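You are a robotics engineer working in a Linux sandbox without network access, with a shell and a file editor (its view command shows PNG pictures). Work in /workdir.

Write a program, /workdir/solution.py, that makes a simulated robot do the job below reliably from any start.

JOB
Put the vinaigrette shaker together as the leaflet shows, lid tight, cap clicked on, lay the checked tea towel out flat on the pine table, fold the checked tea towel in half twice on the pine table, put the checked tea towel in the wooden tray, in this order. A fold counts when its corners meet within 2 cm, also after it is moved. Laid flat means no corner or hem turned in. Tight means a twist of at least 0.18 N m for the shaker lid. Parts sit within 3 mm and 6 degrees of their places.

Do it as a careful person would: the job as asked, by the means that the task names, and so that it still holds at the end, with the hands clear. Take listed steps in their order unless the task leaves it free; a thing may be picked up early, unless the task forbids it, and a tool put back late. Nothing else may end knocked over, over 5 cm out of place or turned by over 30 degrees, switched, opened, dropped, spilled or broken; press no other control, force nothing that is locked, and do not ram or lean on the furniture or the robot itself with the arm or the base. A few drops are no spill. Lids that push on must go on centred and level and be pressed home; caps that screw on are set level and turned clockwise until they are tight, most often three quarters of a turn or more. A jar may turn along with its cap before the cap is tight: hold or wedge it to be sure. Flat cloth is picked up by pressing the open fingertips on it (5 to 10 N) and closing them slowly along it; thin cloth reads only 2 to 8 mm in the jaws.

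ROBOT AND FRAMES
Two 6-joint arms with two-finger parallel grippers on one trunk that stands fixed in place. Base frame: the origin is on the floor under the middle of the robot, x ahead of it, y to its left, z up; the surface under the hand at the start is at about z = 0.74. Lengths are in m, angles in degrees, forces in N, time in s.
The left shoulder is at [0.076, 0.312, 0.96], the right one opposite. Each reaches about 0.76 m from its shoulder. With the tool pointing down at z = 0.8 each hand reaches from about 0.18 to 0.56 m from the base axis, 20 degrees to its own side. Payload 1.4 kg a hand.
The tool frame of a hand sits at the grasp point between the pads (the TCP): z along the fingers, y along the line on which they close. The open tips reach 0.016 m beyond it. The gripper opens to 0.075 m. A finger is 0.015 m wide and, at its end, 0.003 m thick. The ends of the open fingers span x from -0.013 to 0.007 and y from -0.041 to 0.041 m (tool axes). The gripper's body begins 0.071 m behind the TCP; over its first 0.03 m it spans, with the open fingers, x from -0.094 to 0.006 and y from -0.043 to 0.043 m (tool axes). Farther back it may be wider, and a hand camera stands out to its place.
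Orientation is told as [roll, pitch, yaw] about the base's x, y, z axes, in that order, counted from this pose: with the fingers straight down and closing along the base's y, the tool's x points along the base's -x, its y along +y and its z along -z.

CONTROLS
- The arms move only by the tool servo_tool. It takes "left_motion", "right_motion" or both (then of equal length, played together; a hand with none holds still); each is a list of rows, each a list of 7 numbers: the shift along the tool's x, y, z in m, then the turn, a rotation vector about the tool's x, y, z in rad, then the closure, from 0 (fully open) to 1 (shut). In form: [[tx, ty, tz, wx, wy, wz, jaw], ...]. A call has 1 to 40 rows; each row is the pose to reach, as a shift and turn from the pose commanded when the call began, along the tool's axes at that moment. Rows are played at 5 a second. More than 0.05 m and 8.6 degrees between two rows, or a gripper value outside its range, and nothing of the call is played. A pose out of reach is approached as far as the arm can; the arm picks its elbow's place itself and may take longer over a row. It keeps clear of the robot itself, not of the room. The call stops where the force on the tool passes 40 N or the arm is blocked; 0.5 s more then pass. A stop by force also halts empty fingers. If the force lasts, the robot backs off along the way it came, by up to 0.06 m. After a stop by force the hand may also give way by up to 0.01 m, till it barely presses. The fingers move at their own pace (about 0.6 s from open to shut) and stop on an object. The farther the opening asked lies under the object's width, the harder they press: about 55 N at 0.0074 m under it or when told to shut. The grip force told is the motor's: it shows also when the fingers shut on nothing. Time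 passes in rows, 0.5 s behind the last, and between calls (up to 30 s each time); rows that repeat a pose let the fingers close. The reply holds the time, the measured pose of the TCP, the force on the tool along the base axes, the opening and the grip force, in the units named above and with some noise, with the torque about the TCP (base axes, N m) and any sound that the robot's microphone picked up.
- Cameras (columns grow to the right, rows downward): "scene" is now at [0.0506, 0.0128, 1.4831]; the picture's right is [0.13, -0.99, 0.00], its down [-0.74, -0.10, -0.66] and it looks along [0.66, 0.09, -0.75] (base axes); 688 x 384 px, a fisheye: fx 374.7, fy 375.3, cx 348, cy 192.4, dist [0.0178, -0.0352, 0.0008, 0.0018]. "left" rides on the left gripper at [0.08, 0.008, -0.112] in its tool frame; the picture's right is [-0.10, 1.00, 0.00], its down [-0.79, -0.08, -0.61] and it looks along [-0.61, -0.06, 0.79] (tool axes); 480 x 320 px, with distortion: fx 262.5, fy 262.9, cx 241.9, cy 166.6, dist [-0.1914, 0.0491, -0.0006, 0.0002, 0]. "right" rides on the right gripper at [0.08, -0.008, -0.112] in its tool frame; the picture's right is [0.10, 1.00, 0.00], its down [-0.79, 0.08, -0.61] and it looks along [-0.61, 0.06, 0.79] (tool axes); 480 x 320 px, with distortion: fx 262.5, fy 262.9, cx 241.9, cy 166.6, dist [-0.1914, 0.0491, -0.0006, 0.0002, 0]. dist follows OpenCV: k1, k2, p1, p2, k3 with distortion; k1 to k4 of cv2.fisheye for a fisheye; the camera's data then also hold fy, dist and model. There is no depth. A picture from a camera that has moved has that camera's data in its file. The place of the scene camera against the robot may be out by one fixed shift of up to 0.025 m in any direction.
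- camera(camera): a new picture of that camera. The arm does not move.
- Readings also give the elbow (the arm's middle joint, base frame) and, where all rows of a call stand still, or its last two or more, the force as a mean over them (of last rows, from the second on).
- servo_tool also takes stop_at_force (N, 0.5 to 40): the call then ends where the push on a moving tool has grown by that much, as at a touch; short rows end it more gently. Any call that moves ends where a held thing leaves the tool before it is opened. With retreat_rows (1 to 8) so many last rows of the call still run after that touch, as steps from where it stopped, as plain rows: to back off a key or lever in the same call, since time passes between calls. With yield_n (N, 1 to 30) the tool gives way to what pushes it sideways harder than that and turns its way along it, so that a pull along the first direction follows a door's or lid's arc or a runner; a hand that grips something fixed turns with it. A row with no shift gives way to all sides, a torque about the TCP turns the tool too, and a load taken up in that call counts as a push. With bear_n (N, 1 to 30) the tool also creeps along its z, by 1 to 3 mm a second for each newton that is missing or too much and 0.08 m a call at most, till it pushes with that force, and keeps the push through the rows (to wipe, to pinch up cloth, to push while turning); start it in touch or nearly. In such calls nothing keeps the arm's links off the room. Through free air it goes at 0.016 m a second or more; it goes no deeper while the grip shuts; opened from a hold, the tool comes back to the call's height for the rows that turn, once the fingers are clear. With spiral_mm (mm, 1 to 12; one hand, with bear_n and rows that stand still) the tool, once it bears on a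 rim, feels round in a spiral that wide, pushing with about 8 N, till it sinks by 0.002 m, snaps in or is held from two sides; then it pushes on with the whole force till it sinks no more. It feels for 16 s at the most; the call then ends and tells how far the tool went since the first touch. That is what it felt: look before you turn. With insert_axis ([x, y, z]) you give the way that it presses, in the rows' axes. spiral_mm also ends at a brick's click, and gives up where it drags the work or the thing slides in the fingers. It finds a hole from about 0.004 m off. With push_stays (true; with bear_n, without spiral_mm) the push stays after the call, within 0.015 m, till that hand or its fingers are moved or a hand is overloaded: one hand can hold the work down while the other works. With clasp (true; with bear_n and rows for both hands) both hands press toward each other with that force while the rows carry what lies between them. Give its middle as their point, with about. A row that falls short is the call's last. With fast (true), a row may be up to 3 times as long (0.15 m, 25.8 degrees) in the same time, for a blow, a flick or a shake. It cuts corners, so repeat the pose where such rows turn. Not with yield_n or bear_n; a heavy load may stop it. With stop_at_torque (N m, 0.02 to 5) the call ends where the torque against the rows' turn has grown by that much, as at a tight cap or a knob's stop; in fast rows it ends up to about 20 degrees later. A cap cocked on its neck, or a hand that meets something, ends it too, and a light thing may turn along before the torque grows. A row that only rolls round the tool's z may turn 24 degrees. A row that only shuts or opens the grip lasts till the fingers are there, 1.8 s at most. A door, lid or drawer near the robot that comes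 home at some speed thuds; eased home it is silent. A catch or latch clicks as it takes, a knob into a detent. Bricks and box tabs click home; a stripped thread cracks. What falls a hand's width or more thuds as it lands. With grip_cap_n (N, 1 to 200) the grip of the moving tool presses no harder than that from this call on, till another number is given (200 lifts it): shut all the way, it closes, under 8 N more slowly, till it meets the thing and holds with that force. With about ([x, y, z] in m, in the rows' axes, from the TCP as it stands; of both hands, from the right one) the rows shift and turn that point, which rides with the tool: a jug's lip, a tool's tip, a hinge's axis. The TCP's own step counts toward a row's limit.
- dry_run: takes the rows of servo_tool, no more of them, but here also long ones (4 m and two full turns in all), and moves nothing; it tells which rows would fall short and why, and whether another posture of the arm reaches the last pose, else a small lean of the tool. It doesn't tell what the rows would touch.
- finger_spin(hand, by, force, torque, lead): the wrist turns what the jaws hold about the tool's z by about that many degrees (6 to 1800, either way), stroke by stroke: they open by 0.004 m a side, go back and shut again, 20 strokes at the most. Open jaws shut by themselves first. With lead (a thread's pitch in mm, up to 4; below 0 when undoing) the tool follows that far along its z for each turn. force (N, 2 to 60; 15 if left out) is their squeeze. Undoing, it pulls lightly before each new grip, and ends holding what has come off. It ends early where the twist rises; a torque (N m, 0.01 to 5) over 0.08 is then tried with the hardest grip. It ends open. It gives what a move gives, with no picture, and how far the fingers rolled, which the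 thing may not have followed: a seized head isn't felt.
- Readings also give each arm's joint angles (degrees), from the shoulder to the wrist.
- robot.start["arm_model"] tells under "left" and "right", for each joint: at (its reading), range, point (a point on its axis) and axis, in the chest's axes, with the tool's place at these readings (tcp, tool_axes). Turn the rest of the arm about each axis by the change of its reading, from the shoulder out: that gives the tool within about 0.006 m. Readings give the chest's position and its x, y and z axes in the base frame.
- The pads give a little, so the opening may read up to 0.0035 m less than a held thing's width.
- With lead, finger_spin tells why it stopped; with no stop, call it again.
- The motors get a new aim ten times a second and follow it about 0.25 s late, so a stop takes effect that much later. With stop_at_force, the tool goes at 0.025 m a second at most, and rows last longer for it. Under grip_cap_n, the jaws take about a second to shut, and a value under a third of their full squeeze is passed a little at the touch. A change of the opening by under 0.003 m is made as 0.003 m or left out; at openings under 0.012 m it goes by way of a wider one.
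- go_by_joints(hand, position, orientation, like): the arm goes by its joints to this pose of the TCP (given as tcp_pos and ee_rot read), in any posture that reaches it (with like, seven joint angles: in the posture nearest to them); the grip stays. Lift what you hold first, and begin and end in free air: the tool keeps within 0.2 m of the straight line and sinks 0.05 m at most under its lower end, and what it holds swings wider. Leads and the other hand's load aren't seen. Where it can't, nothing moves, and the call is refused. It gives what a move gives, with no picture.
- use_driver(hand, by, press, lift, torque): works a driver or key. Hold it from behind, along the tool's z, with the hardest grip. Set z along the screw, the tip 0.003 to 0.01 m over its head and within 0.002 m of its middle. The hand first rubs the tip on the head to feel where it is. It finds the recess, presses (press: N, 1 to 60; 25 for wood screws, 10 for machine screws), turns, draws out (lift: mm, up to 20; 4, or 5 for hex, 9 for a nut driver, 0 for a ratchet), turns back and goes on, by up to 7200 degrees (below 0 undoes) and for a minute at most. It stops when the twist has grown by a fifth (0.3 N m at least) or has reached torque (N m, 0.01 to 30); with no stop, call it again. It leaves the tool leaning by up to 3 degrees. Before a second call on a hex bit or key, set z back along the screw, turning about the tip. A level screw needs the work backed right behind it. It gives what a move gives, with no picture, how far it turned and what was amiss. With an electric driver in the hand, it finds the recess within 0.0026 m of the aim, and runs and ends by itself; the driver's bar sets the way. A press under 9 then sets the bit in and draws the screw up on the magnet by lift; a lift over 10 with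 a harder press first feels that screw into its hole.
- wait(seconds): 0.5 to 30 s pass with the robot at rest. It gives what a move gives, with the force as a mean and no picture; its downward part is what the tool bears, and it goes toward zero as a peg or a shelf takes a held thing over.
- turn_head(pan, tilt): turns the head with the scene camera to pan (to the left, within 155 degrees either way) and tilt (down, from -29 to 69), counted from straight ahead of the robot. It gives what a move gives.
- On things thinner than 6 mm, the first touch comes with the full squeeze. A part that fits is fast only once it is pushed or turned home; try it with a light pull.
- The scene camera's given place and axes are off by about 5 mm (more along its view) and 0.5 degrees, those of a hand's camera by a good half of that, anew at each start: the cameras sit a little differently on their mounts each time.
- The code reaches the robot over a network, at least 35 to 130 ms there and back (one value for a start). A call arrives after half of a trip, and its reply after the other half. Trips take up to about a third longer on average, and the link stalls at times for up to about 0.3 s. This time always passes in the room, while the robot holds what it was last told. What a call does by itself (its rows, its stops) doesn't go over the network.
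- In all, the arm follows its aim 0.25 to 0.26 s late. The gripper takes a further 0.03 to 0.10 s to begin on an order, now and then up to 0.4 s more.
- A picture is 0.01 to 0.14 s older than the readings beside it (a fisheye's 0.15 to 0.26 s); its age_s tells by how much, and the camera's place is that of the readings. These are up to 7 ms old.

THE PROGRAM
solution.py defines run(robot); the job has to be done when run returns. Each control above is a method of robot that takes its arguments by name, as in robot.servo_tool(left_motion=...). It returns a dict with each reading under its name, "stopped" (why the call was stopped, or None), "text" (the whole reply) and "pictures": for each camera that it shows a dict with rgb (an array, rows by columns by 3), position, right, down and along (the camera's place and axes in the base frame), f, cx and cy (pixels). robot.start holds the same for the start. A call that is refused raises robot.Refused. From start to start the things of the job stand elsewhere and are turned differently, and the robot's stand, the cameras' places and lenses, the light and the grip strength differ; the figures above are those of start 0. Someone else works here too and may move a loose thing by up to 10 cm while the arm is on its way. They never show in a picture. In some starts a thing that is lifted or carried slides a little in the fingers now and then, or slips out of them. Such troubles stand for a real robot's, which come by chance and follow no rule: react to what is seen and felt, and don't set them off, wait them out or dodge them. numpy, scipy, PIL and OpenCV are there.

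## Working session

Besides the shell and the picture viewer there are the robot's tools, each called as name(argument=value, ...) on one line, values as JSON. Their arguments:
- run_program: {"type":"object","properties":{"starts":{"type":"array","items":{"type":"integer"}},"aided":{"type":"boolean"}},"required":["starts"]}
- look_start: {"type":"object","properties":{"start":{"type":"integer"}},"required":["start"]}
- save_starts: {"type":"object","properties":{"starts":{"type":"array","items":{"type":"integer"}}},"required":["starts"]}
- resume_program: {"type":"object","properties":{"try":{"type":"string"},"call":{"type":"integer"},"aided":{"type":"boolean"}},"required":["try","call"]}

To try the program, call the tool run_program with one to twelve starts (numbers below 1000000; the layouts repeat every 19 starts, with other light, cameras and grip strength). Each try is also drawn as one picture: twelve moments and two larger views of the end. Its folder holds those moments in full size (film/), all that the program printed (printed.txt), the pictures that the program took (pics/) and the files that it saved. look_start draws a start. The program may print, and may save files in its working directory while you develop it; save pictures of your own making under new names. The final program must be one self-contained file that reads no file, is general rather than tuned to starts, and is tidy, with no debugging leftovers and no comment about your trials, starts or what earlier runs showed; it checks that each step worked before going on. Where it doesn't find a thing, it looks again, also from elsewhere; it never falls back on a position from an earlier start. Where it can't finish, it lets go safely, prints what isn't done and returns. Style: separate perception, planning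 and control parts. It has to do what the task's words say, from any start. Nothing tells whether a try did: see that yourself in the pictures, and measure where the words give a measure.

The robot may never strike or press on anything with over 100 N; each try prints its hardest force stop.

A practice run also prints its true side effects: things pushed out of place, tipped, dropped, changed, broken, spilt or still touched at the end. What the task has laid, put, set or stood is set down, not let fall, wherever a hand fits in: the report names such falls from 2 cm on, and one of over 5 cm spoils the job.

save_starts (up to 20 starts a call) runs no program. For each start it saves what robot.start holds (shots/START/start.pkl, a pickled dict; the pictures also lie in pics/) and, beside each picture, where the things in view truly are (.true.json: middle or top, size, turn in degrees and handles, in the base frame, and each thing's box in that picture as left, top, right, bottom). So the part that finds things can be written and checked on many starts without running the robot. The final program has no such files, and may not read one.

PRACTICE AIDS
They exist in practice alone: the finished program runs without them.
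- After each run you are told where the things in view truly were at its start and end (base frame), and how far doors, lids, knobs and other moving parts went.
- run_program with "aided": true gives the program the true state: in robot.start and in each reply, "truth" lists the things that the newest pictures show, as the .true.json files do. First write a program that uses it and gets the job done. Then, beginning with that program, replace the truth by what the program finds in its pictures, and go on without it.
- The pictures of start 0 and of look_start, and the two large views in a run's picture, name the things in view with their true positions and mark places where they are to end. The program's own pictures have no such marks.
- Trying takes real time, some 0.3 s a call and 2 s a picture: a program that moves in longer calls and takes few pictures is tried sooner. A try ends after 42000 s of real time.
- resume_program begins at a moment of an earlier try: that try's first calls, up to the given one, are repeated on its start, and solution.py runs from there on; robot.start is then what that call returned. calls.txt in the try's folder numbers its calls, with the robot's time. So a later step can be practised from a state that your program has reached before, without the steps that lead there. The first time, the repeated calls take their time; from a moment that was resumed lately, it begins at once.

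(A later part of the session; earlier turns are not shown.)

```bash
cd /workdir/dev; cat > e9.py <<'E'
from ed import *
sub('62_folds.py','0.02, 0.242','0.02, 0.24')
sub('62_folds.py','WAY, PULL, GAP = 84, 2.5, 0.043','WAY, PULL, GAP, SKEW = 84, 2.5, 0.043, 0.0025')
sub('62_folds.py','''        """Pinches the middle of a long hem, and again if that leaves one half of it longer."""
        aside = 0
''','''        """Pinches the middle of a long hem, and again if that leaves one half of it longer.

        The crease is given a slight skew, which makes up for the inner layer's creeping out in the second fold.
        """
        aside = middle = -self.SKEW * (arm is self.rig.right)
''')
sub('62_folds.py','fingertips(arm)), fingertips(arm))\n','fingertips(arm)), fingertips(arm)) + 2 * middle\n')
E
python3 e9.py; cat > z6.py <<'E'
real_run=run; _repeated=repeated; _print=print; FAILED=[]
def print(s,*a):
    if str(s)[0] in '[r' or str(s).startswith(('Stopped','It may','The job')): _print(s,*a)
def repeated(rig,step,recover,tries):
    if tries<6: return _repeated(rig,step,recover,tries)
    try:
        if not FAILED: _repeated(rig,step,recover,6)
    except Exception: FAILED.append(1); trace('SHAKER FAILED',traceback.format_exc()[-250:],level=0); withdraw(rig)
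def body(robot): real_run(robot)
Rig.PATIENCE=9000; _call=Rig.call; OVER=[]
def call(s,name,**a):
    if s.time>1740 and not OVER: OVER.append(1); raise GaveUp('time')
    return _call(s,name,**a)
Rig.call=call
_judge=ClothHandler.judge
ClothHandler.judge=lambda s,f,c: _judge(s,f/(1.6 if 'second' in c else 1),c)
E
for t in "g6.py z6.py" "g7.py z6.py 137_start206" "g11.py z6.py"; do echo "== $t"; ( time timeout 200 python3 $t ) 2>&1 | tail -12 | cut -c1-170; done
```

```text
== g6.py z6.py
136_start190 [ 0.222 -0.377  0.74 ] [ 0.236 -0.356  0.818] 45 [-18. -18.   0.] [0.   0.   0.21]
136_start190 [ 0.32  -0.179  0.74 ] [ 0.341 -0.193  0.818] -45 [-18.  18.   0.] [0.   0.   0.21]
136_start192 [ 0.208 -0.256  0.74 ] [ 0.228 -0.239  0.815] 30 [-23. -13.   0.] [0.   0.   0.21]
136_start192 [ 0.32  -0.055  0.74 ] [ 0.342 -0.07   0.815] -45 [-18.  18.   0.] [0.   0.   0.21]
136_start204 [ 0.197 -0.419  0.74 ] [ 0.22  -0.406  0.812] 15 [-25.  -7.   0.] [0.   0.   0.21]
136_start204 [ 0.32 -0.22  0.74] [ 0.343 -0.233  0.812] -45 [-18.  18.   0.] [0.   0.   0.21]
136_start203 [ 0.189 -0.312  0.74 ] [ 0.217 -0.305  0.813] 0 [-26.   0.   0.] [0.   0.   0.21]
136_start203 [ 0.32  -0.066  0.74 ] [ 0.345 -0.081  0.813] -45 [-18.  18.   0.] [0.   0.   0.21]

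real	0m50.638s
user	0m49.859s
sys	0m0.702s
== g7.py z6.py 137_start206
137_start206 ok 794

real	0m46.939s
user	0m46.973s
sys	0m0.209s
== g11.py z6.py
True
lay the towel out flat
[0] board [1, -58] 0
[0] board [1, -58] 0
[0] board [1, -58] 0
[0] board [1, -58] 0
[0] TROUBLE 1440 the board does not slide into place ['move_board']
gave up the towel does not come to lie flat

real	1m18.204s
user	1m17.513s
sys	0m0.371s
```

```bash
cd /workdir/dev; timeout 150 python3 g9.py z6.py 2>&1 | tail -22 | cut -c1-150; cat g6.py; grep -n "def unit" -A3 src/10_geometry.py
```

```text
0 [0, 27] [0.38 0.45 0.81] 91 ([0, 0], 2) 20 [ 0.41 -0.07] 0 
1 [0, 40] [0.38 0.45 0.81] 60 ([-1, -1], 1) 8 [ 0.41 -0.04] -4 
2 [0, 56] [0.34 0.5  0.81] 60 ([-2, -1], 0) -9 [0.41 0.03] -4 
3 [0, 24] [0.38 0.45 0.81] 92 ([-2, 1], 0) 18 [ 0.41 -0.07] 2 
4 [0, 31] [0.38 0.45 0.81] 84 ([-1, -2], 0) 15 [ 0.41 -0.07] -2 
5 [0, 26] [0.34 0.5  0.81] 97 ([1, -2], 1) 18 [ 0.41 -0.03] -2 
6 [0, 21] [0.38 0.45 0.81] 70 ([-1, 1], 1) 25 [ 0.41 -0.06] -6 
7 [0, 39] [0.38 0.45 0.81] 61 ([3, 0], 1) -16 [ 0.41 -0.01] -4 
8 [0, 5] [0.38 0.45 0.81] 104 ([-1, -2], -2) 25 [ 0.41 -0.09] 0 
9 [0, 49] [0.3  0.54 0.81] 62 ([-2, -2], 1) 20 [0.41 0.03] -2 
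10 [0, 10] [0.4  0.6  0.81] 255 ([0, -2], 0) 25 [ 0.41 -0.09] 0 
11 [0, 37] [0.38 0.45 0.81] 82 ([1, 1], -1) 16 [ 0.41 -0.07] -2 
12 [0, 59] [0.38 0.45 0.81] 60 ([-2, -2], 2) 20 [ 0.41 -0.04] 0 
13 [0, 40] [0.31 0.54 0.81] 66 ([0, -2], 0) 20 [0.41 0.04] 0 
14 [0, 57] [0.39 0.4  0.81] 79 ([-2, -1], 0) 20 [ 0.41 -0.11] 0 
15 [0, 22] [0.38 0.45 0.81] 65 ([-2, -1], 1) 14 [ 0.41 -0.06] 2 
16 [0, 57] [0.4  0.35 0.81] 60 ([0, -1], 1) -2 [ 0.41 -0.12] -2 
17 [0, 59] [0.38 0.45 0.81] 60 ([1, 0], 0) 1 [ 0.41 -0.02] 0 
18 [0, 52] [0.41 0.35 0.81] 60 ([0, 1], 0) 11 [ 0.41 -0.14] 2 
from fake import *
def setup(run,cp,cls):
    rig=FakeRig(run,cp); layout,parts=rig.extra[:2]; job=cls(rig,layout,parts.values()); sol_dev.PARTS[0]=parts; job.phase=vec(0.01,0.01)
    rig.view=[v for v in rig.L['views'] if v.fisheye and v.call<=rig.L['states'][cp][0]][-1]; sol_dev.TRUTH.update(rig.view.truth); rig.room=job.room; return rig,job
g=vars(sol_dev); exec(open('y0.py').read(),g); exec(open(sys.argv[1]).read(),g)
if __name__=='__main__':
    rig,j=setup('136_start190','FirstFold430',Spreader); set_layers()
    for side in (1,-1): print(j.lay_again(j.survey(),side),rig.rows); park(rig)
    rig,j=setup('136_start204','laid612',FirstFold); Sheet.imbalance=lambda *a:0
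    try: j.fold(j.measure(0))
    except Untidy as e: print(e,rig.rows)
    print([l for l in LOG['lines'] if 'exp1' in l or 'shake' in l])
    rig,j=setup('136_start190','SecondFold470',SecondFold); g['find_mouth']=lambda v,guess,y:guess
    try: j.fold(j.measure(0))
    except Untidy as e: print(e,rig.rows)
    rig,j=setup('136_start190','Stower538',Stower); s=j.measure(0)
    try: j.check_corners(s,'x',np.array([s.corner(-1,-1).tip]))
    except Untidy as e: print(e)
    for r in ('136_start190','136_start192','136_start204','136_start203'):
        rig=FakeRig(r,'fit_cap'); lay=rig.extra[0]; room=Room(lay,[],False); t=lay.tray
        for p,y in ((t.at(-0.12,0.09),t.yaw-45),(vec(0.32,lane(lay)[0]+0.17,TABLE),45)):
            P=plan_look(rig.right,p,y,room); print(r,p,P.p,round(yaw_of(P)),lean_of(P).round(),P.to_base(rig.right.mount.p)-p)
54:def unit(v):
55-    return v / np.maximum(norm(v), 1e-12)[..., None]
56-
57-
```

```bash
cd /workdir/dev; python3 build.py z6.py
```

```text
(no output)
```

run_program(starts=[231,234,236,239,241,243,247,249,251,256,265,267], aided=true)

```text
start 231: the program ran to its end; ended at 1758 s after 859 calls; force stops 0; side effects: none; picture: runs/141_start231/film.png
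truly, at the start (base frame, m): vinaigrette shaker middle [0.383, 0.075, 0.8], turned 28.0 degrees; strainer insert middle [0.372, 0.317, 0.754], turned -95.0 degrees; shaker lid middle [0.294, 0.274, 0.766], turned 91.0 degrees; spout cap middle [0.286, 0.131, 0.748], turned -99.0 degrees; checked tea towel middle [0.397, -0.12, 0.766], its own corners [[0.423, -0.182, 0.741], [0.279, -0.088, 0.741], [0.319, -0.183, 0.746], [0.595, -0.111, 0.741]], 15% lying open; pine table top [0.535, -0.1, 0.74], turned -90.0 degrees; linen tray top [0.35, -0.468, 0.745], turned -90.0 degrees; prep board middle [0.355, 0.25, 0.743], turned -90.0 degrees; wooden tray middle [0.35, -0.468, 0.755], turned -90.0 degrees
truly, at the end (base frame, m): vinaigrette shaker middle [0.376, 0.454, 0.8], turned 114.0 degrees; shaker lid middle [0.376, 0.454, 0.862], turned 113.0 degrees; spout cap middle [0.376, 0.454, 0.878], turned -7.0 degrees; checked tea towel middle [0.412, -0.054, 0.743], its own corners [[0.57, 0.173, 0.754], [0.607, -0.244, 0.741], [0.254, -0.289, 0.744], [0.224, 0.158, 0.741]], 87% lying open; pine table top [0.535, -0.1, 0.74], turned -90.0 degrees; linen tray top [0.351, -0.472, 0.745], turned -89.0 degrees; wooden tray middle [0.351, -0.472, 0.755], turned -89.0 degrees; prep board middle [0.357, 0.273, 0.743], turned -87.0 degrees
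[249] shaker 492 lid[0.376, 0.454, 0.862]t0y113 cap[0.376, 0.454, 0.878]t0y-7
[250] board [-2, -27] 0
[266] board [2, -3] -3
[402] flat 815 [1 11 1 11] [493 352 492 352] [616 594] 0.99 0.751
[414] balance left 3 0.0022
[426] balance right -5 0.002
[440] checked 896 [[366 362] [249 248]] 6 -6 near [5 -7] far [3 -10] z [3 1 5 8]
[479] both? 6 0.0024 [1, 3, 56, 68]
[498] over [18 13] [-1 1] [-1 2] drag [-8 2] [[-6 9] [0 10] [7 10]] z [4 11 22 34] max 32
[507] checked 1026 [[186 185] [251 254]] 9 -1 [[-8 9] [-3 0] [2 -3]] z [3 8 10 15] max 17
[511] corners [[-2 -3] [-13 11] [-5 -3] [-1 2] [-3 3]] 18
[552] shut 0.0032 [[-7 9] [-3 0] [2 -3]] z [3 8 10 15] max 17
[560] checked 1129 [[186 185] [256 259]] 7 -97 [[-4 6] [-2 -2] [6 -5]] z [9 12 15 19] max 16
[560] in tray 12
[560] TROUBLE 1129 the towel hangs over the tray's wall []
[565] board [2, -3] -3
[778] flat 1611 [13 1 3 1] [496 357 493 343] [605 605] 0.99 0.753
[791] balance left -3 0.0022
[805] balance right 14 0.0022
[825] balance right -10 0.0028
[850] balance right -14 0.0024
Stopped, as time. Not done: fold the towel twice; put the towel in the tray; slide the board back to its place.
real 4902 calls 859

start 234: the program ran to its end; ended at 1760 s after 821 calls; force stops 0; side effects: none; picture: runs/141_start234/film.png
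truly, at the start (base frame, m): vinaigrette shaker middle [0.508, 0.12, 0.767], turned 39.0 degrees; strainer insert middle [0.455, 0.32, 0.754], turned -33.0 degrees; shaker lid middle [0.29, 0.324, 0.766], turned -97.0 degrees; spout cap middle [0.221, 0.067, 0.748], turned 73.0 degrees; checked tea towel middle [0.35, -0.117, 0.767], its own corners [[0.371, -0.176, 0.741], [0.233, -0.066, 0.741], [0.272, -0.164, 0.75], [0.537, -0.089, 0.741]], 16% lying open; pine table top [0.535, -0.1, 0.74], turned -90.0 degrees; linen tray top [0.353, -0.488, 0.745], turned -108.0 degrees; prep board middle [0.346, 0.282, 0.743], turned -97.0 degrees; wooden tray middle [0.353, -0.488, 0.755], turned -108.0 degrees
truly, at the end (base frame, m): vinaigrette shaker middle [0.378, 0.451, 0.8], turned 147.0 degrees; shaker lid middle [0.378, 0.451, 0.862], turned -137.0 degrees; spout cap middle [0.378, 0.451, 0.878], turned -18.0 degrees; checked tea towel middle [0.429, -0.029, 0.742], its own corners [[0.589, -0.285, 0.745], [0.616, 0.21, 0.741], [0.275, 0.212, 0.754], [0.241, -0.255, 0.757]], 95% lying open; pine table top [0.535, -0.1, 0.74], turned -90.0 degrees; linen tray top [0.353, -0.489, 0.745], turned -108.0 degrees; wooden tray middle [0.353, -0.489, 0.755], turned -108.0 degrees; prep board middle [0.346, 0.282, 0.743], turned -97.0 degrees
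[124] TROUBLE 265 the lid is no longer where it was ['bring', 'pick', 'grasp']
[298] shaker 602 lid[0.378, 0.451, 0.862]t0y-137 cap[0.378, 0.451, 0.878]t0y-18
[299] board [0, -11] -1
[509] flat 1073 [3 1 7 1] [494 354 497 356] [614 605] 0.99 0.749
[521] balance left 1 0.0021
[536] balance right -3 0.0021
[550] checked 1159 [[362 360] [248 250]] 4 -6 near [1 -5] far [1 -7] z [9 1 1 1]
[586] both? 5 0.0025 [1, 9, 61, 67]
[606] over [18 13] [4 3] [-9 11] drag [-14 1] [[-9 11] [3 14] [3 7]] z [1 1 23 32] max 33
[608] over [18 13] [3 3] [-9 12] drag [-11 1] [[-9 10] [2 13] [1 6]] z [1 1 23 31] max 32
[617] checked 1289 [[181 187] [250 252]] 13 -2 [[-9 10] [-1 4] [-3 1]] z [1 2 6 7] max 13
[621] corners [[-6 0] [-14 10] [-8 0] [-2 -2] [-13 9]] 14
[664] shut 0.0036 [[-9 9] [-1 4] [-3 0]] z [1 1 6 7] max 13
[672] checked 1402 [[182 184] [254 257]] 11 -111 [[-3 6] [2 1] [3 -3]] z [6 8 8 12] max 12
[672] in tray 8
[672] TROUBLE 1402 the towel hangs over the tray's wall []
[677] board [0, -11] -1
Stopped, as time. Not done: lay the towel out flat; fold the towel twice; put the towel in the tray; slide the board back to its place.
real 4895 calls 821

start 236: the program ran to its end; ended at 1745 s after 769 calls; force stops 0; side effects: none; picture: runs/141_start236/film.png
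truly, at the start (base frame, m): vinaigrette shaker middle [0.536, 0.107, 0.767], turned 39.0 degrees; strainer insert middle [0.456, 0.277, 0.754], turned -48.0 degrees; shaker lid middle [0.321, 0.347, 0.765], turned 180.0 degrees; spout cap middle [0.251, 0.076, 0.748], turned 106.0 degrees; checked tea towel middle [0.362, -0.097, 0.768], its own corners [[0.382, -0.158, 0.741], [0.245, -0.047, 0.741], [0.283, -0.144, 0.752], [0.552, -0.065, 0.741]], 16% lying open; pine table top [0.535, -0.1, 0.74], turned -90.0 degrees; linen tray top [0.34, -0.494, 0.745], turned -97.0 degrees; prep board middle [0.362, 0.258, 0.743], turned -88.0 degrees; wooden tray middle [0.34, -0.494, 0.755], turned -97.0 degrees
truly, at the end (base frame, m): vinaigrette shaker middle [0.376, 0.45, 0.8], turned -137.0 degrees; shaker lid middle [0.376, 0.45, 0.862], turned 70.0 degrees; spout cap middle [0.376, 0.45, 0.878], turned -150.0 degrees; checked tea towel middle [0.538, -0.084, 0.75], its own corners [[0.508, -0.368, 0.744], [0.499, 0.007, 0.768], [0.554, 0.199, 0.756], [0.471, -0.208, 0.752]], 27% lying open; pine table top [0.535, -0.1, 0.74], turned -90.0 degrees; linen tray top [0.34, -0.494, 0.745], turned -97.0 degrees; wooden tray middle [0.34, -0.494, 0.755], turned -97.0 degrees; prep board middle [0.362, 0.258, 0.743], turned -88.0 degrees
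[276] shaker 558 lid[0.376, 0.45, 0.862]t0y70 cap[0.376, 0.45, 0.878]t0y-150
[277] board [0, -9] 2
Stopped, as time. Not done: lay the towel out flat; fold the towel twice; put the towel in the tray; slide the board back to its place.
real 5284 calls 769

start 239: the program ran to its end; ended at 1365 s after 671 calls; force stops 0; side effects: none; picture: runs/141_start239/film.png
truly, at the start (base frame, m): vinaigrette shaker middle [0.381, 0.198, 0.807], turned 29.0 degrees; strainer insert middle [0.457, 0.335, 0.753], turned 102.0 degrees; shaker lid middle [0.321, 0.326, 0.766], turned 98.0 degrees; spout cap middle [0.302, 0.161, 0.755], turned 169.0 degrees; checked tea towel middle [0.364, -0.093, 0.767], its own corners [[0.377, -0.157, 0.741], [0.25, -0.033, 0.741], [0.262, -0.141, 0.741], [0.549, -0.107, 0.741]], 16% lying open; pine table top [0.535, -0.1, 0.74], turned -90.0 degrees; linen tray top [0.321, -0.473, 0.745], turned -95.0 degrees; prep board middle [0.355, 0.248, 0.743], turned -86.0 degrees
truly, at the end (base frame, m): vinaigrette shaker middle [0.378, 0.454, 0.8], turned 94.0 degrees; shaker lid middle [0.378, 0.454, 0.862], turned 71.0 degrees; spout cap middle [0.378, 0.454, 0.878], turned -120.0 degrees; checked tea towel middle [0.318, -0.472, 0.749], its own corners [[0.219, -0.371, 0.765], [0.22, -0.367, 0.749], [0.218, -0.365, 0.746], [0.217, -0.372, 0.746]], 26% lying open; pine table top [0.535, -0.1, 0.74], turned -90.0 degrees; linen tray top [0.321, -0.473, 0.745], turned -95.0 degrees; wooden tray middle [0.321, -0.473, 0.755], turned -95.0 degrees; prep board middle [0.357, 0.262, 0.743], turned -86.0 degrees
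[261] shaker 520 lid[0.378, 0.454, 0.862]t0y71 cap[0.378, 0.454, 0.878]t0y-120
[262] board [-2, -36] 1
[278] board [2, -4] -2
[428] flat 895 [7 16 3 9] [482 348 490 353] [613 584] 0.98 0.756
[442] balance left 2 0.0021
[457] balance right -5 0.0021
[471] checked 994 [[362 366] [248 249]] 6 -7 near [-27 -17] far [-12 -4] z [13 7 1 13]
[509] both? -1 0.0028 [6, 13, 63, 68]
[523] TROUBLE 1082 the arm fell short of its way ['double_over', 'lay_lower_half', 'sweep']
[531] checked 1100 [[361 367] [247 249]] 7 -5 near [-11 0] far [-12 -3] z [12 6 1 9]
[567] both? -1 0.0025 [7, 13, 57, 67]
[586] over [18 13] [1 3] [-2 2] drag [-13 -3] [[-15 2] [-1 1] [-15 6]] z [1 1 19 27] max 30
[595] checked 1220 [[181 187] [251 252]] 11 -10 [[-14 2] [-11 3] [-19 9]] z [1 1 3 17] max 26
[599] corners [[-19 2] [-24 11] [-23 7] [-15 -1] [-17 0]] 11
[642] shut 0.0037 [[-15 1] [-11 3] [-18 9]] z [1 1 3 17] max 26
[650] checked 1328 [[186 187] [257 258]] 9 -99 [[-7 0] [-5 2] [-1 2]] z [6 6 9 25] max 20
[650] in tray -11
[654] corners [[-1 -2] [-3 0] [3 -2]] 6
[655] board [2, 33] -2
[671] board [2, 13] 1
The job is done.
real 3379 calls 671

start 241: the program ran to its end; ended at 1758 s after 780 calls; force stops 0; side effects: none; picture: runs/141_start241/film.png
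truly, at the start (base frame, m): vinaigrette shaker middle [0.437, 0.268, 0.807], turned -147.0 degrees; strainer insert middle [0.399, 0.439, 0.753], turned 103.0 degrees; shaker lid middle [0.306, 0.414, 0.766], turned -23.0 degrees; spout cap middle [0.327, 0.158, 0.748], turned -173.0 degrees; checked tea towel middle [0.364, -0.018, 0.769], its own corners [[0.379, -0.076, 0.741], [0.249, 0.04, 0.741], [0.273, -0.06, 0.753], [0.561, -0.004, 0.741]], 16% lying open; pine table top [0.535, 0.0, 0.74], turned -90.0 degrees; linen tray top [0.329, -0.378, 0.745], turned -81.0 degrees; prep board middle [0.355, 0.35, 0.743], turned -90.0 degrees; wooden tray middle [0.329, -0.378, 0.755], turned -81.0 degrees
truly, at the end (base frame, m): vinaigrette shaker middle [0.305, 0.544, 0.8], turned 76.0 degrees; shaker lid middle [0.305, 0.544, 0.862], turned 93.0 degrees; spout cap middle [0.305, 0.544, 0.878], turned -99.0 degrees; checked tea towel middle [0.421, 0.042, 0.741], its own corners [[0.244, -0.208, 0.745], [0.29, 0.257, 0.746], [0.603, 0.29, 0.745], [0.595, -0.203, 0.741]], 98% lying open; pine table top [0.535, 0.0, 0.74], turned -90.0 degrees; linen tray top [0.329, -0.378, 0.745], turned -81.0 degrees; wooden tray middle [0.329, -0.378, 0.755], turned -81.0 degrees; prep board middle [0.355, 0.39, 0.743], turned -85.0 degrees
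[160] TROUBLE 332 stopped in row 6 (left hand): the held thing left  ['travel', 'follow', 'play']
[269] shaker 555 lid[0.305, 0.544, 0.862]t0y93 cap[0.305, 0.544, 0.878]t0y-99
[270] board [0, -42] 0
[286] board [0, -2] -6
Stopped, as time. Not done: lay the towel out flat; fold the towel twice; put the towel in the tray; slide the board back to its place.
real 4803 calls 780

start 243: the program ran to its end; ended at 1755 s after 807 calls; force stops 0; side effects: none; picture: runs/141_start243/film.png
truly, at the start (base frame, m): vinaigrette shaker middle [0.51, 0.137, 0.8], turned -5.0 degrees; strainer insert middle [0.44, 0.343, 0.754], turned -102.0 degrees; shaker lid middle [0.313, 0.318, 0.766], turned -173.0 degrees; spout cap middle [0.289, 0.113, 0.748], turned 113.0 degrees; checked tea towel middle [0.403, -0.118, 0.764], its own corners [[0.426, -0.178, 0.741], [0.28, -0.075, 0.741], [0.32, -0.17, 0.75], [0.581, -0.079, 0.741]], 17% lying open; linen tray top [0.357, -0.484, 0.745], turned -79.0 degrees; prep board middle [0.344, 0.274, 0.743], turned -79.0 degrees
truly, at the end (base frame, m): vinaigrette shaker middle [0.379, 0.453, 0.8], turned -39.0 degrees; shaker lid middle [0.379, 0.453, 0.862], turned 153.0 degrees; spout cap middle [0.379, 0.453, 0.878], turned -173.0 degrees; checked tea towel middle [0.28, 0.121, 0.757], its own corners [[0.252, 0.172, 0.745], [0.217, -0.075, 0.741], [0.289, 0.044, 0.757], [0.249, 0.168, 0.797]], 31% lying open; pine table top [0.535, -0.1, 0.74], turned -90.0 degrees; linen tray top [0.357, -0.484, 0.745], turned -79.0 degrees; wooden tray middle [0.357, -0.484, 0.755], turned -79.0 degrees; prep board middle [0.345, 0.294, 0.743], turned -77.0 degrees
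[251] shaker 504 lid[0.379, 0.453, 0.862]t0y153 cap[0.379, 0.453, 0.878]t0y-173
[252] board [1, -23] -1
[268] board [1, -3] -1
[571] flat 1233 [1 9 2 1] [492 351 490 339] [610 589] 0.98 0.756
[584] balance left 4 0.0023
[601] balance right -1 0.0021
[615] checked 1334 [[364 361] [241 249]] 10 -4 near [-8 0] far [-15 -6] z [4 5 1 1]
[652] both? -18 0.0029 [5, 6, 62, 66]
[673] over [18 13] [7 3] [-1 1] drag [-16 0] [[-27 3] [-10 8] [-18 7]] z [12 1 27 31] max 32
[675] over [18 13] [6 4] [-1 1] drag [-14 -2] [[-30 4] [-14 9] [-21 7]] z [12 1 26 30] max 32
[684] checked 1470 [[194 196] [251 248]] 10 -2 [[-34 5] [-17 2] [-27 3]] z [10 1 4 12] max 36
[688] corners [[-39 5] [-40 6] [-32 8] [-36 5] [-37 6]] 8
[715] shut 0.0036 [[-35 4] [-18 2] [-28 3]] z [10 1 4 10] max 36
[724] checked 1551 [[197 183] [252 249]] 13 -89 [[-12 6] [-2 2] [-5 0]] z [8 19 10 16] max 17
[724] in tray 13
[724] TROUBLE 1551 the towel hangs over the tray's wall []
[729] board [1, -3] -1
Stopped, as time. Not done: lay the towel out flat; fold the towel twice; put the towel in the tray; slide the board back to its place.
real 4991 calls 807

start 247: the program ran to its end; ended at 1757 s after 774 calls; force stops 0; side effects: none; picture: runs/141_start247/film.png
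truly, at the start (base frame, m): vinaigrette shaker middle [0.379, 0.209, 0.807], turned 16.0 degrees; strainer insert middle [0.478, 0.251, 0.754], turned 120.0 degrees; shaker lid middle [0.338, 0.304, 0.766], turned -9.0 degrees; spout cap middle [0.278, 0.161, 0.753], turned -159.0 degrees; checked tea towel middle [0.366, -0.056, 0.764], its own corners [[0.399, -0.111, 0.741], [0.241, -0.029, 0.741], [0.31, -0.112, 0.751], [0.552, -0.01, 0.741]], 16% lying open; pine table top [0.535, -0.1, 0.74], turned -90.0 degrees; linen tray top [0.347, -0.467, 0.745], turned -91.0 degrees; prep board middle [0.355, 0.25, 0.743], turned -92.0 degrees; wooden tray middle [0.347, -0.467, 0.755], turned -91.0 degrees
truly, at the end (base frame, m): vinaigrette shaker middle [0.377, 0.453, 0.8], turned 80.0 degrees; shaker lid middle [0.377, 0.453, 0.862], turned -40.0 degrees; spout cap middle [0.377, 0.453, 0.878], turned -40.0 degrees; checked tea towel middle [0.439, -0.181, 0.754], its own corners [[0.491, -0.062, 0.741], [0.47, -0.013, 0.741], [0.405, -0.157, 0.743], [0.343, -0.249, 0.747]], 25% lying open; pine table top [0.535, -0.1, 0.74], turned -90.0 degrees; linen tray top [0.347, -0.467, 0.745], turned -91.0 degrees; wooden tray middle [0.347, -0.467, 0.755], turned -91.0 degrees; prep board middle [0.357, 0.274, 0.743], turned -91.0 degrees
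[264] shaker 538 lid[0.377, 0.453, 0.862]t0y-40 cap[0.377, 0.453, 0.878]t0y-40
[265] board [-1, -25] -3
[281] board [3, -1] -3
[432] flat 902 [4 4 3 8] [490 354 495 354] [605 608] 0.98 0.749
[446] balance left 0 0.0023
[459] balance right -5 0.0023
[473] checked 993 [[361 359] [248 250]] 5 -7 near [-3 -3] far [-2 -2] z [6 1 1 8]
[507] both? 10 0.0027 [1, 7, 54, 69]
[526] over [18 13] [6 -3] [-2 2] drag [-17 6] [[-6 -1] [2 -1] [4 4]] z [1 4 12 32] max 32
[528] over [18 13] [5 -3] [-1 1] drag [-15 5] [[-6 -2] [1 -1] [3 3]] z [1 3 12 31] max 30
[537] checked 1121 [[181 183] [253 258]] 11 -3 [[-6 -2] [-4 -1] [-1 -7]] z [1 3 4 12] max 13
[541] corners [[-5 -7] [-12 1] [-8 -6] [-10 3] [-11 4]] 10
[582] shut 0.0036 [[-6 -2] [-5 0] [-1 -7]] z [1 3 4 12] max 13
[590] checked 1229 [[180 181] [250 253]] 6 -100 [[-2 -2] [-1 -1] [7 -7]] z [6 10 11 18] max 16
[590] in tray 13
[590] TROUBLE 1229 the towel hangs over the tray's wall []
[595] board [3, -1] -3
[721] TROUBLE 1587 the left hand has no hold on the towel ['stretch', 'abreast', 'carry']
Stopped, as time. Not done: lay the towel out flat; fold the towel twice; put the towel in the tray; slide the board back to its place.
real 5099 calls 774

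start 249: the program ran to its end; ended at 1758 s after 825 calls; force stops 0; side effects: none; picture: runs/141_start249/film.png
truly, at the start (base frame, m): vinaigrette shaker middle [0.562, 0.237, 0.768], turned 83.0 degrees; strainer insert middle [0.364, 0.342, 0.754], turned 13.0 degrees; shaker lid middle [0.264, 0.346, 0.766], turned -23.0 degrees; spout cap middle [0.333, 0.216, 0.755], turned -74.0 degrees; checked tea towel middle [0.435, -0.066, 0.766], its own corners [[0.465, -0.125, 0.741], [0.314, -0.036, 0.741], [0.349, -0.123, 0.741], [0.614, -0.011, 0.741]], 16% lying open; pine table top [0.535, -0.05, 0.74], turned -90.0 degrees; linen tray top [0.325, -0.364, 0.745], turned -98.0 degrees; prep board middle [0.36, 0.299, 0.743], turned -93.0 degrees; wooden tray middle [0.325, -0.364, 0.755], turned -98.0 degrees
truly, at the end (base frame, m): vinaigrette shaker middle [0.336, 0.503, 0.8], turned 79.0 degrees; shaker lid middle [0.336, 0.503, 0.862], turned -112.0 degrees; spout cap middle [0.336, 0.503, 0.878], turned -24.0 degrees; checked tea towel middle [0.416, 0.044, 0.743], its own corners [[0.231, -0.191, 0.744], [0.285, 0.261, 0.759], [0.598, 0.178, 0.741], [0.565, -0.177, 0.741]], 85% lying open; pine table top [0.535, -0.05, 0.74], turned -90.0 degrees; linen tray top [0.325, -0.364, 0.745], turned -98.0 degrees; wooden tray middle [0.325, -0.364, 0.755], turned -98.0 degrees; prep board middle [0.357, 0.352, 0.743], turned -85.0 degrees
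[47] TROUBLE 108 stopped in row 8 (left hand): the held thing left  ['base', 'upright', 'put']
[198] TROUBLE 422 stopped in row 7 (left hand): the held thing left  ['base', 'upright', 'pick']
[280] TROUBLE 601 stopped in row 8 (left hand): the held thing left  ['bring', 'carry', 'travel']
[505] shaker 1031 lid[0.336, 0.503, 0.862]t0y-112 cap[0.336, 0.503, 0.878]t0y-24
[506] board [-1, -59] 0
[522] board [-1, -3] -9
Stopped, as time. Not done: lay the towel out flat; fold the towel twice; put the towel in the tray; slide the board back to its place.
real 4008 calls 825

start 251: the program ran to its end; ended at 1759 s after 816 calls; force stops 0; side effects: none; picture: runs/141_start251/film.png
truly, at the start (base frame, m): vinaigrette shaker middle [0.57, 0.222, 0.767], turned 89.0 degrees; strainer insert middle [0.386, 0.317, 0.754], turned -179.0 degrees; shaker lid middle [0.357, 0.236, 0.766], turned 172.0 degrees; spout cap middle [0.298, 0.166, 0.755], turned 30.0 degrees; checked tea towel middle [0.369, -0.174, 0.766], its own corners [[0.394, -0.236, 0.741], [0.241, -0.13, 0.741], [0.279, -0.227, 0.749], [0.556, -0.156, 0.741]], 17% lying open; pine table top [0.535, -0.1, 0.74], turned -90.0 degrees; linen tray top [0.345, -0.468, 0.745], turned -90.0 degrees; prep board middle [0.355, 0.25, 0.743], turned -90.0 degrees; wooden tray middle [0.345, -0.468, 0.755], turned -90.0 degrees
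truly, at the end (base frame, m): vinaigrette shaker middle [0.38, 0.452, 0.8], turned -143.0 degrees; shaker lid middle [0.38, 0.452, 0.862], turned 170.0 degrees; spout cap middle [0.38, 0.452, 0.878], turned 129.0 degrees; checked tea towel middle [0.418, -0.07, 0.744], its own corners [[0.336, -0.189, 0.741], [0.327, -0.181, 0.741], [0.325, -0.181, 0.749], [0.326, -0.184, 0.75]], 25% lying open; pine table top [0.535, -0.1, 0.74], turned -90.0 degrees; linen tray top [0.345, -0.468, 0.745], turned -90.0 degrees; wooden tray middle [0.345, -0.468, 0.755], turned -90.0 degrees; prep board middle [0.356, 0.273, 0.743], turned -88.0 degrees
[295] shaker 608 lid[0.38, 0.452, 0.862]t0y170 cap[0.38, 0.452, 0.878]t0y129
[296] board [-1, -32] 0
[312] board [-1, -8] 0
[440] flat 924 [1 8 8 3] [495 352 496 357] [603 616] 1.0 0.748
[453] balance left -2 0.0022
[464] balance right -25 0.0024
[483] balance right 10 0.0031
[506] balance right -9 0.0031
[520] checked 1094 [[353 356] [244 254]] 32 1 near [34 0] far [40 58] z [1 1 1 4]
[520] TROUBLE 1094 the corners of the first fold do not meet ['checked', '<lambda>', 'judge']
[525] board [-1, -8] 0
[709] flat 1524 [5 1 3 1] [492 349 495 354] [607 606] 0.99 0.75
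[720] balance left -3 0.0022
[731] balance right -5 0.0021
[745] checked 1607 [[364 361] [249 248]] 4 -6 near [-3 -2] far [-1 -6] z [9 7 1 2]
[778] both? 2 0.0025 [7, 10, 55, 60]
[803] over [18 13] [-5 6] [-11 11] drag [-5 -3] [[-8 8] [-5 8] [-7 19]] z [1 1 18 33] max 38
[805] over [18 13] [1 5] [-11 10] drag [-9 -3] [[-9 8] [1 6] [-2 17]] z [1 1 17 32] max 35
Stopped, as time. Not done: fold the towel twice; put the towel in the tray; slide the board back to its place.
real 4654 calls 816

start 256: the program ran to its end; ended at 1221 s after 599 calls; force stops 0; side effects: none; picture: runs/141_start256/film.png
truly, at the start (base frame, m): vinaigrette shaker middle [0.513, 0.185, 0.8], turned -138.0 degrees; strainer insert middle [0.443, 0.354, 0.754], turned 168.0 degrees; shaker lid middle [0.257, 0.418, 0.765], turned -116.0 degrees; spout cap middle [0.306, 0.14, 0.748], turned -28.0 degrees; checked tea towel middle [0.383, -0.037, 0.763], its own corners [[0.408, -0.098, 0.741], [0.269, 0.015, 0.741], [0.307, -0.087, 0.75], [0.577, -0.024, 0.741]], 17% lying open; pine table top [0.535, 0.0, 0.74], turned -90.0 degrees; linen tray top [0.328, -0.369, 0.745], turned -92.0 degrees; prep board middle [0.355, 0.339, 0.743], turned -97.0 degrees; wooden tray middle [0.328, -0.369, 0.755], turned -92.0 degrees
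truly, at the end (base frame, m): vinaigrette shaker middle [0.308, 0.545, 0.8], turned 18.0 degrees; shaker lid middle [0.308, 0.545, 0.862], turned -126.0 degrees; spout cap middle [0.308, 0.545, 0.878], turned 61.0 degrees; checked tea towel middle [0.338, -0.377, 0.749], its own corners [[0.231, -0.284, 0.746], [0.237, -0.27, 0.748], [0.229, -0.276, 0.747], [0.233, -0.278, 0.753]], 26% lying open; pine table top [0.535, 0.0, 0.74], turned -90.0 degrees; linen tray top [0.328, -0.369, 0.745], turned -92.0 degrees; wooden tray middle [0.328, -0.369, 0.755], turned -92.0 degrees; prep board middle [0.354, 0.356, 0.743], turned -94.0 degrees
[106] TROUBLE 228 the bottle with the strainer is no longer where it ['bring', 'carry']
[309] shaker 626 lid[0.308, 0.545, 0.862]t0y-126 cap[0.308, 0.545, 0.878]t0y61
[310] board [-1, -46] -1
[326] board [3, -2] -7
[423] flat 858 [1 1 8 1] [495 356 493 349] [603 611] 0.98 0.748
[435] balance left -2 0.0022
[445] balance right -4 0.0019
[459] checked 939 [[363 365] [250 251]] 6 -8 near [-6 5] far [-8 -2] z [4 6 1 5]
[493] both? -2 0.0027 [4, 6, 68, 69]
[512] over [18 13] [13 -3] [-1 1] drag [-22 5] [[-20 8] [-1 5] [-6 7]] z [1 1 26 27] max 31
[514] over [18 13] [8 -1] [-1 1] drag [-14 3] [[-19 7] [-6 7] [-11 7]] z [1 1 26 27] max 29
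[516] over [18 13] [8 -1] [-1 1] drag [-15 3] [[-20 6] [-7 7] [-12 7]] z [1 1 26 27] max 30
[525] checked 1070 [[177 185] [251 256]] 13 -6 [[-21 6] [-11 -2] [-18 6]] z [1 1 2 7] max 22
[529] corners [[-14 -2] [-24 8] [-21 6] [-24 8] [-25 9]] 14
[570] shut 0.0035 [[-20 6] [-11 -2] [-17 5]] z [1 1 2 7] max 21
[578] checked 1184 [[179 185] [255 253]] 9 -96 [[-15 4] [-8 -3] [-6 1]] z [6 8 7 13] max 15
[578] in tray 3
[582] corners [[-2 -5] [-10 4] [-1 1]] 12
[583] board [3, 42] -7
[599] board [-1, 18] -1
The job is done.
real 2749 calls 599

start 265: the program ran to its end; ended at 1434 s after 659 calls; force stops 0; side effects: none; picture: runs/141_start265/film.png
truly, at the start (base frame, m): vinaigrette shaker middle [0.419, 0.075, 0.807], turned 136.0 degrees; strainer insert middle [0.47, 0.217, 0.754], turned -52.0 degrees; shaker lid middle [0.308, 0.17, 0.766], turned 96.0 degrees; spout cap middle [0.291, -0.061, 0.748], turned 94.0 degrees; checked tea towel middle [0.359, -0.156, 0.766], its own corners [[0.372, -0.222, 0.741], [0.252, -0.096, 0.741], [0.272, -0.195, 0.744], [0.553, -0.143, 0.742]], 16% lying open; pine table top [0.535, -0.2, 0.74], turned -90.0 degrees; linen tray top [0.344, -0.559, 0.745], turned -75.0 degrees; prep board middle [0.355, 0.15, 0.743], turned -90.0 degrees
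truly, at the end (base frame, m): vinaigrette shaker middle [0.409, 0.351, 0.8], turned -35.0 degrees; shaker lid middle [0.409, 0.351, 0.862], turned 87.0 degrees; spout cap middle [0.409, 0.351, 0.878], turned 130.0 degrees; checked tea towel middle [0.357, -0.566, 0.749], its own corners [[0.229, -0.502, 0.746], [0.235, -0.497, 0.752], [0.222, -0.505, 0.755], [0.222, -0.506, 0.757]], 26% lying open; pine table top [0.535, -0.2, 0.74], turned -90.0 degrees; linen tray top [0.344, -0.559, 0.745], turned -75.0 degrees; wooden tray middle [0.344, -0.559, 0.755], turned -75.0 degrees
[248] shaker 511 lid[0.409, 0.351, 0.862]t0y87 cap[0.409, 0.351, 0.878]t0y130
[249] board [0, -59] 0
[264] board [16, 1] 0
[281] board [12, 1] 0
[484] flat 1041 [7 11 2 1] [489 352 497 353] [610 603] 0.98 0.752
[500] balance left 3 0.0023
[515] balance right -4 0.0021
[529] checked 1157 [[364 360] [248 248]] 5 -7 near [2 -1] far [0 0] z [12 4 3 5]
[562] both? 5 0.0025 [4, 11, 62, 67]
[583] over [18 13] [3 -13] [-16 25] drag [-18 13] [[-14 13] [0 2] [-3 2]] z [1 12 20 27] max 26
[590] over [20 5] [3 -4] [-1 2] drag [-16 2] [[-5 9] [6 0] [4 -1]] z [1 7 22 27] max 26
[599] checked 1312 [[179 185] [252 256]] 18 3 [[-6 8] [4 -7] [0 -7]] z [1 5 10 10] max 19
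[603] corners [[-3 -3] [-4 -2] [-3 -2] [-1 5] [-2 7]] 6
[629] shut 0.0038 [[-6 8] [5 -7] [1 -6]] z [1 6 10 10] max 19
[638] checked 1392 [[192 186] [254 254]] 12 -79 [[-4 7] [2 -7] [3 -8]] z [6 12 15 17] max 17
[638] in tray 2
[642] corners [[4 -12] [2 -10] [4 -10]] 3
[643] board [12, 67] 0
[659] board [4, 11] 3
The job is done.
real 3613 calls 659

start 267: the program ran to its end; ended at 1748 s after 803 calls; force stops 0; side effects: none; picture: runs/141_start267/film.png
truly, at the start (base frame, m): vinaigrette shaker middle [0.393, 0.081, 0.8], turned 98.0 degrees; strainer insert middle [0.446, 0.342, 0.754], turned -79.0 degrees; shaker lid middle [0.354, 0.296, 0.766], turned 171.0 degrees; spout cap middle [0.211, 0.14, 0.748], turned 157.0 degrees; checked tea towel middle [0.355, -0.118, 0.766], its own corners [[0.364, -0.182, 0.741], [0.237, -0.065, 0.741], [0.257, -0.157, 0.745], [0.544, -0.13, 0.741]], 17% lying open; pine table top [0.535, -0.1, 0.74], turned -90.0 degrees; linen tray top [0.325, -0.437, 0.745], turned -100.0 degrees; prep board middle [0.403, 0.265, 0.743], turned -97.0 degrees; wooden tray middle [0.325, -0.437, 0.755], turned -100.0 degrees
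truly, at the end (base frame, m): vinaigrette shaker middle [0.378, 0.453, 0.8], turned 170.0 degrees; shaker lid middle [0.378, 0.453, 0.862], turned 141.0 degrees; spout cap middle [0.378, 0.453, 0.878], turned 106.0 degrees; checked tea towel middle [0.314, -0.447, 0.749], its own corners [[0.229, -0.335, 0.75], [0.235, -0.331, 0.749], [0.22, -0.333, 0.747], [0.225, -0.332, 0.746]], 26% lying open; pine table top [0.535, -0.1, 0.74], turned -90.0 degrees; linen tray top [0.324, -0.438, 0.745], turned -100.0 degrees; wooden tray middle [0.324, -0.438, 0.755], turned -100.0 degrees; prep board middle [0.408, 0.306, 0.743], turned -90.0 degrees
[244] shaker 494 lid[0.378, 0.453, 0.862]t0y141 cap[0.378, 0.453, 0.878]t0y106
[245] board [-1, -40] -1
[261] board [3, 4] -7
[640] flat 1398 [1 1 1 18] [486 354 488 342] [603 594] 0.98 0.758
[652] balance left -1 0.0024
[663] balance right -4 0.0022
[677] checked 1486 [[361 358] [248 249]] 8 -3 near [-3 0] far [-16 2] z [20 3 1 2]
[712] both? -9 0.0027 [2, 20, 58, 63]
[743] over [18 13] [3 7] [-1 1] drag [-5 -1] [[-13 -22] [-8 -8] [-10 -7]] z [1 4 23 28] max 30
[752] checked 1639 [[182 190] [250 247]] 13 4 [[-12 -22] [-19 -8] [-18 -10]] z [1 2 4 6] max 26
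[756] corners [[-15 -20] [-17 -17] [-20 -10] [-13 -16] [-14 -16]] 11
[798] shut 0.0043 [[-12 -21] [-19 -7] [-18 -9]] z [1 1 3 4] max 24
Stopped, as time. Not done: put the towel in the tray; slide the board back to its place.
real 5022 calls 803
```

```bash
cd /workdir/dev; cat a11.py | head -40; timeout 100 python3 a11.py 141 | head -12 | cut -c1-330; cat > k7.py <<'E'
from env import *
ims=[]
for r,n in (('141_start231',560),('141_start234',672),('141_start243',724),('141_start247',590),('141_start239',650),('140_start238',664)):
    L=load_log(r); v=[v for v in L['views'] if v.call==n][0]; s=[k for k in L['states'] if k.startswith('turned')][0]
    lay=unplain(pickle.loads(L['states'][s][1]))[2][0]; cl=Cloth(v,lay); im=cv2.resize(v.rgb,None,fx=3,fy=3,interpolation=cv2.INTER_CUBIC)
    P=lambda p:((v.project(p)+0.5)*3).astype(np.int32)
    cv2.polylines(im,[P(np.insert(cl.contour,2,CLOTH_LEVEL,axis=1))],True,(0,0,255),1)
    t=lay.tray; cv2.polylines(im,[P(np.array([t.at(a*t.size[0]/2,b*t.size[1]/2) for a,b in((1,1),(1,-1),(-1,-1),(-1,1))]))],True,(0,255,0),1)
    m=P(t.at(0,0)[None])[0]; im=np.pad(im,((300,300),(300,300),(0,0))); ims.append(im[m[1]:m[1]+600,m[0]:m[0]+600]); print(r,t,v.truth['wooden tray']['centre'],v.truth['checked tea towel']['corners'],v.truth['checked tea towel']['top_z'])
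show(ims,3,0.9)
E
timeout 100 python3 k7.py
```

```text
import re,glob,sys,numpy as np
norm=np.linalg.norm
rows=[]; g=0
def cs(l): return np.array([float(x) for x in re.findall(r'-?\d+',l.split(' ',2)[2])[:12]]).reshape(4,3)/1000
for d in sorted(f for p in sys.argv[1:] for f in glob.glob(f'/workdir/runs/{p}_*')):
    out=[]
    for l in open(d+'/trace.txt'):
        w=l.split()
        if len(w)<3: continue
        if w[1]=='pass': kind=w[3][0]; g+=1; out.append(' '+kind+('A' if w[2]=='1' else 'B')); k=0
        elif w[1]=='shown': kind='1'; g+=1; out.append(' S'); k=0
        elif w[1]=='laid': out.append(f'<{float(w[4])*100:.0f}>')
        elif w[1]=='patted': out.append('p')
        elif w[1]=='flat': out.append('FLAT')
        elif w[1]=='landed' and 'tuck' in w:
            v=[float(x) for x in w[w.index('tuck')+1:]]; rows.append([g,k,kind=='1']+v); k+=1; out.append(f'{v[0]:.0f},')
    print(d[-3:],''.join(out))
R=np.array(rows); np.save('/tmp/manner.npy',R)
for side in (-1,1):
    S=R[R[:,4]==side]; ok=S[:,3]<(5 if side<0 else 14); t=np.clip(S[:,3],0,60); print('side',side,len(S),ok.mean().round(2))
    for j,name in enumerate('lower flare lean pull pace run'.split(),5):
        if j<S.shape[1]: print('  ',name,*[f'{v}: {ok[S[:,j]==v].mean():.2f} {t[S[:,j]==v].mean():.0f} ({(S[:,j]==v).sum()}) |' for v in np.unique(S[:,j])])
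    print('   k',*[f'{v}: {ok[S[:,1]==v].mean():.2f} |' for v in np.unique(S[:,1])])
    prev=np.r_[False,ok[:-1]]; m=S[:,1]>0; print('   after ok',ok[m&prev].mean(),(m&prev).sum(),'after bad',ok[m&~prev].mean())
231 <15> S<39> S0,<97>pp<99>FLAT<26> S1000,93,64,93,<44> S2,<96><97>pp<99>FLAT
234 <16> S10,23,30,10,<81> S1,<97><98>pp<99>FLAT<26> S<39> S S36,7,<98>
236 <16> S90,86,86,86,<76> S1000,1000,1000,1000,<30> S42,1000,36,76,<57> S4,<86> aA25,26,26,<95> bB4,<84> S S S<27>
239 <16> S<47> S3,<97><98>pp<98>FLAT
241 <16> S S S<40> S S S<43> S S S<40> S S S<41> S S9,<94> bA23,25,26,<91> bB23,47,1000,44,<79> aA20,21,21,<98>pp<99>p
243 <17> S<32> S S72,72,73,<80> bA46,46,46,<84> bB1,<88> aA21,32,4,<96><96>pp<98>FLAT<26> S<45>
247 <16> S21,2,<88> aA3,<99><99>pp<98>FLAT<26> S<19> S<14><22>
249 <17> S3,<76> bB54,1000,13,119,<54> S2,<72> S2,<85> bA27,27,26,
251 <17> S1,<98>pp<99><99>pp<100>FLAT<54> S<44> S1000,3,<83> aA4,<98>pp<99>FLAT
256 <17> S0,<96>pp<98>FLAT
265 <16> S S68,69,44,<77> bB1,<91> aA28,3,<99><99>pp<98>FLAT
267 <17> S S53,1000,53,<78> S<36> S S75,59,65,<76> S1,<93><96>pp<98>FLAT
141_start231 Slab(centre=array([ 0.349, -0.471]), yaw=np.float64(0.131422486588342), size=(0.305, 0.235)) [0.35, -0.468, 0.755] [[0.224, -0.546, 0.746], [0.465, -0.577, 0.759], [0.494, -0.411, 0.746], [0.249, -0.37, 0.755]] 0.76
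141_start234 Slab(centre=array([ 0.351, -0.494]), yaw=np.float64(-17.916756715838353), size=(0.305, 0.235)) [0.353, -0.488, 0.755] [[0.21, -0.541, 0.747], [0.437, -0.631, 0.756], [0.503, -0.472, 0.748], [0.273, -0.379, 0.752]] 0.768
141_start243 Slab(centre=array([ 0.354, -0.481]), yaw=np.float64(11.116485955183647), size=(0.305, 0.235)) [0.357, -0.484, 0.755] [[0.249, -0.392, 0.759], [0.245, -0.574, 0.757], [0.486, -0.572, 0.756], [0.485, -0.398, 0.746]] 0.763
141_start247 Slab(centre=array([ 0.344, -0.472]), yaw=np.float64(-1.3367179577957138), size=(0.305, 0.235)) [0.347, -0.467, 0.755] [[0.216, -0.542, 0.746], [0.455, -0.58, 0.763], [0.487, -0.414, 0.754], [0.253, -0.366, 0.75]] 0.763
141_start239 Slab(centre=array([ 0.313, -0.47 ]), yaw=np.float64(-4.796732939061391), size=(0.305, 0.235)) [0.321, -0.473, 0.755] [[0.19, -0.544, 0.75], [0.427, -0.578, 0.757], [0.457, -0.408, 0.747], [0.218, -0.365, 0.746]] 0.765
140_start238 Slab(centre=array([ 0.348, -0.495]), yaw=np.float64(4.855147748955779), size=(0.305, 0.235)) [0.348, -0.493, 0.755] [[0.229, -0.58, 0.746], [0.47, -0.593, 0.754], [0.483, -0.419, 0.746], [0.239, -0.402, 0.753]] 0.76/workdir/dev/a11.py:24: RuntimeWarning: Mean of empty slice.
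  prev=np.r_[False,ok[:-1]]; m=S[:,1]>0; print('   after ok',ok[m&prev].mean(),(m&prev).sum(),'after bad',ok[m&~prev].mean())
numpy/_core/_methods.py:144: RuntimeWarning: invalid value encountered in scalar divide
  ret = ret.dtype.type(ret / rcount)
```

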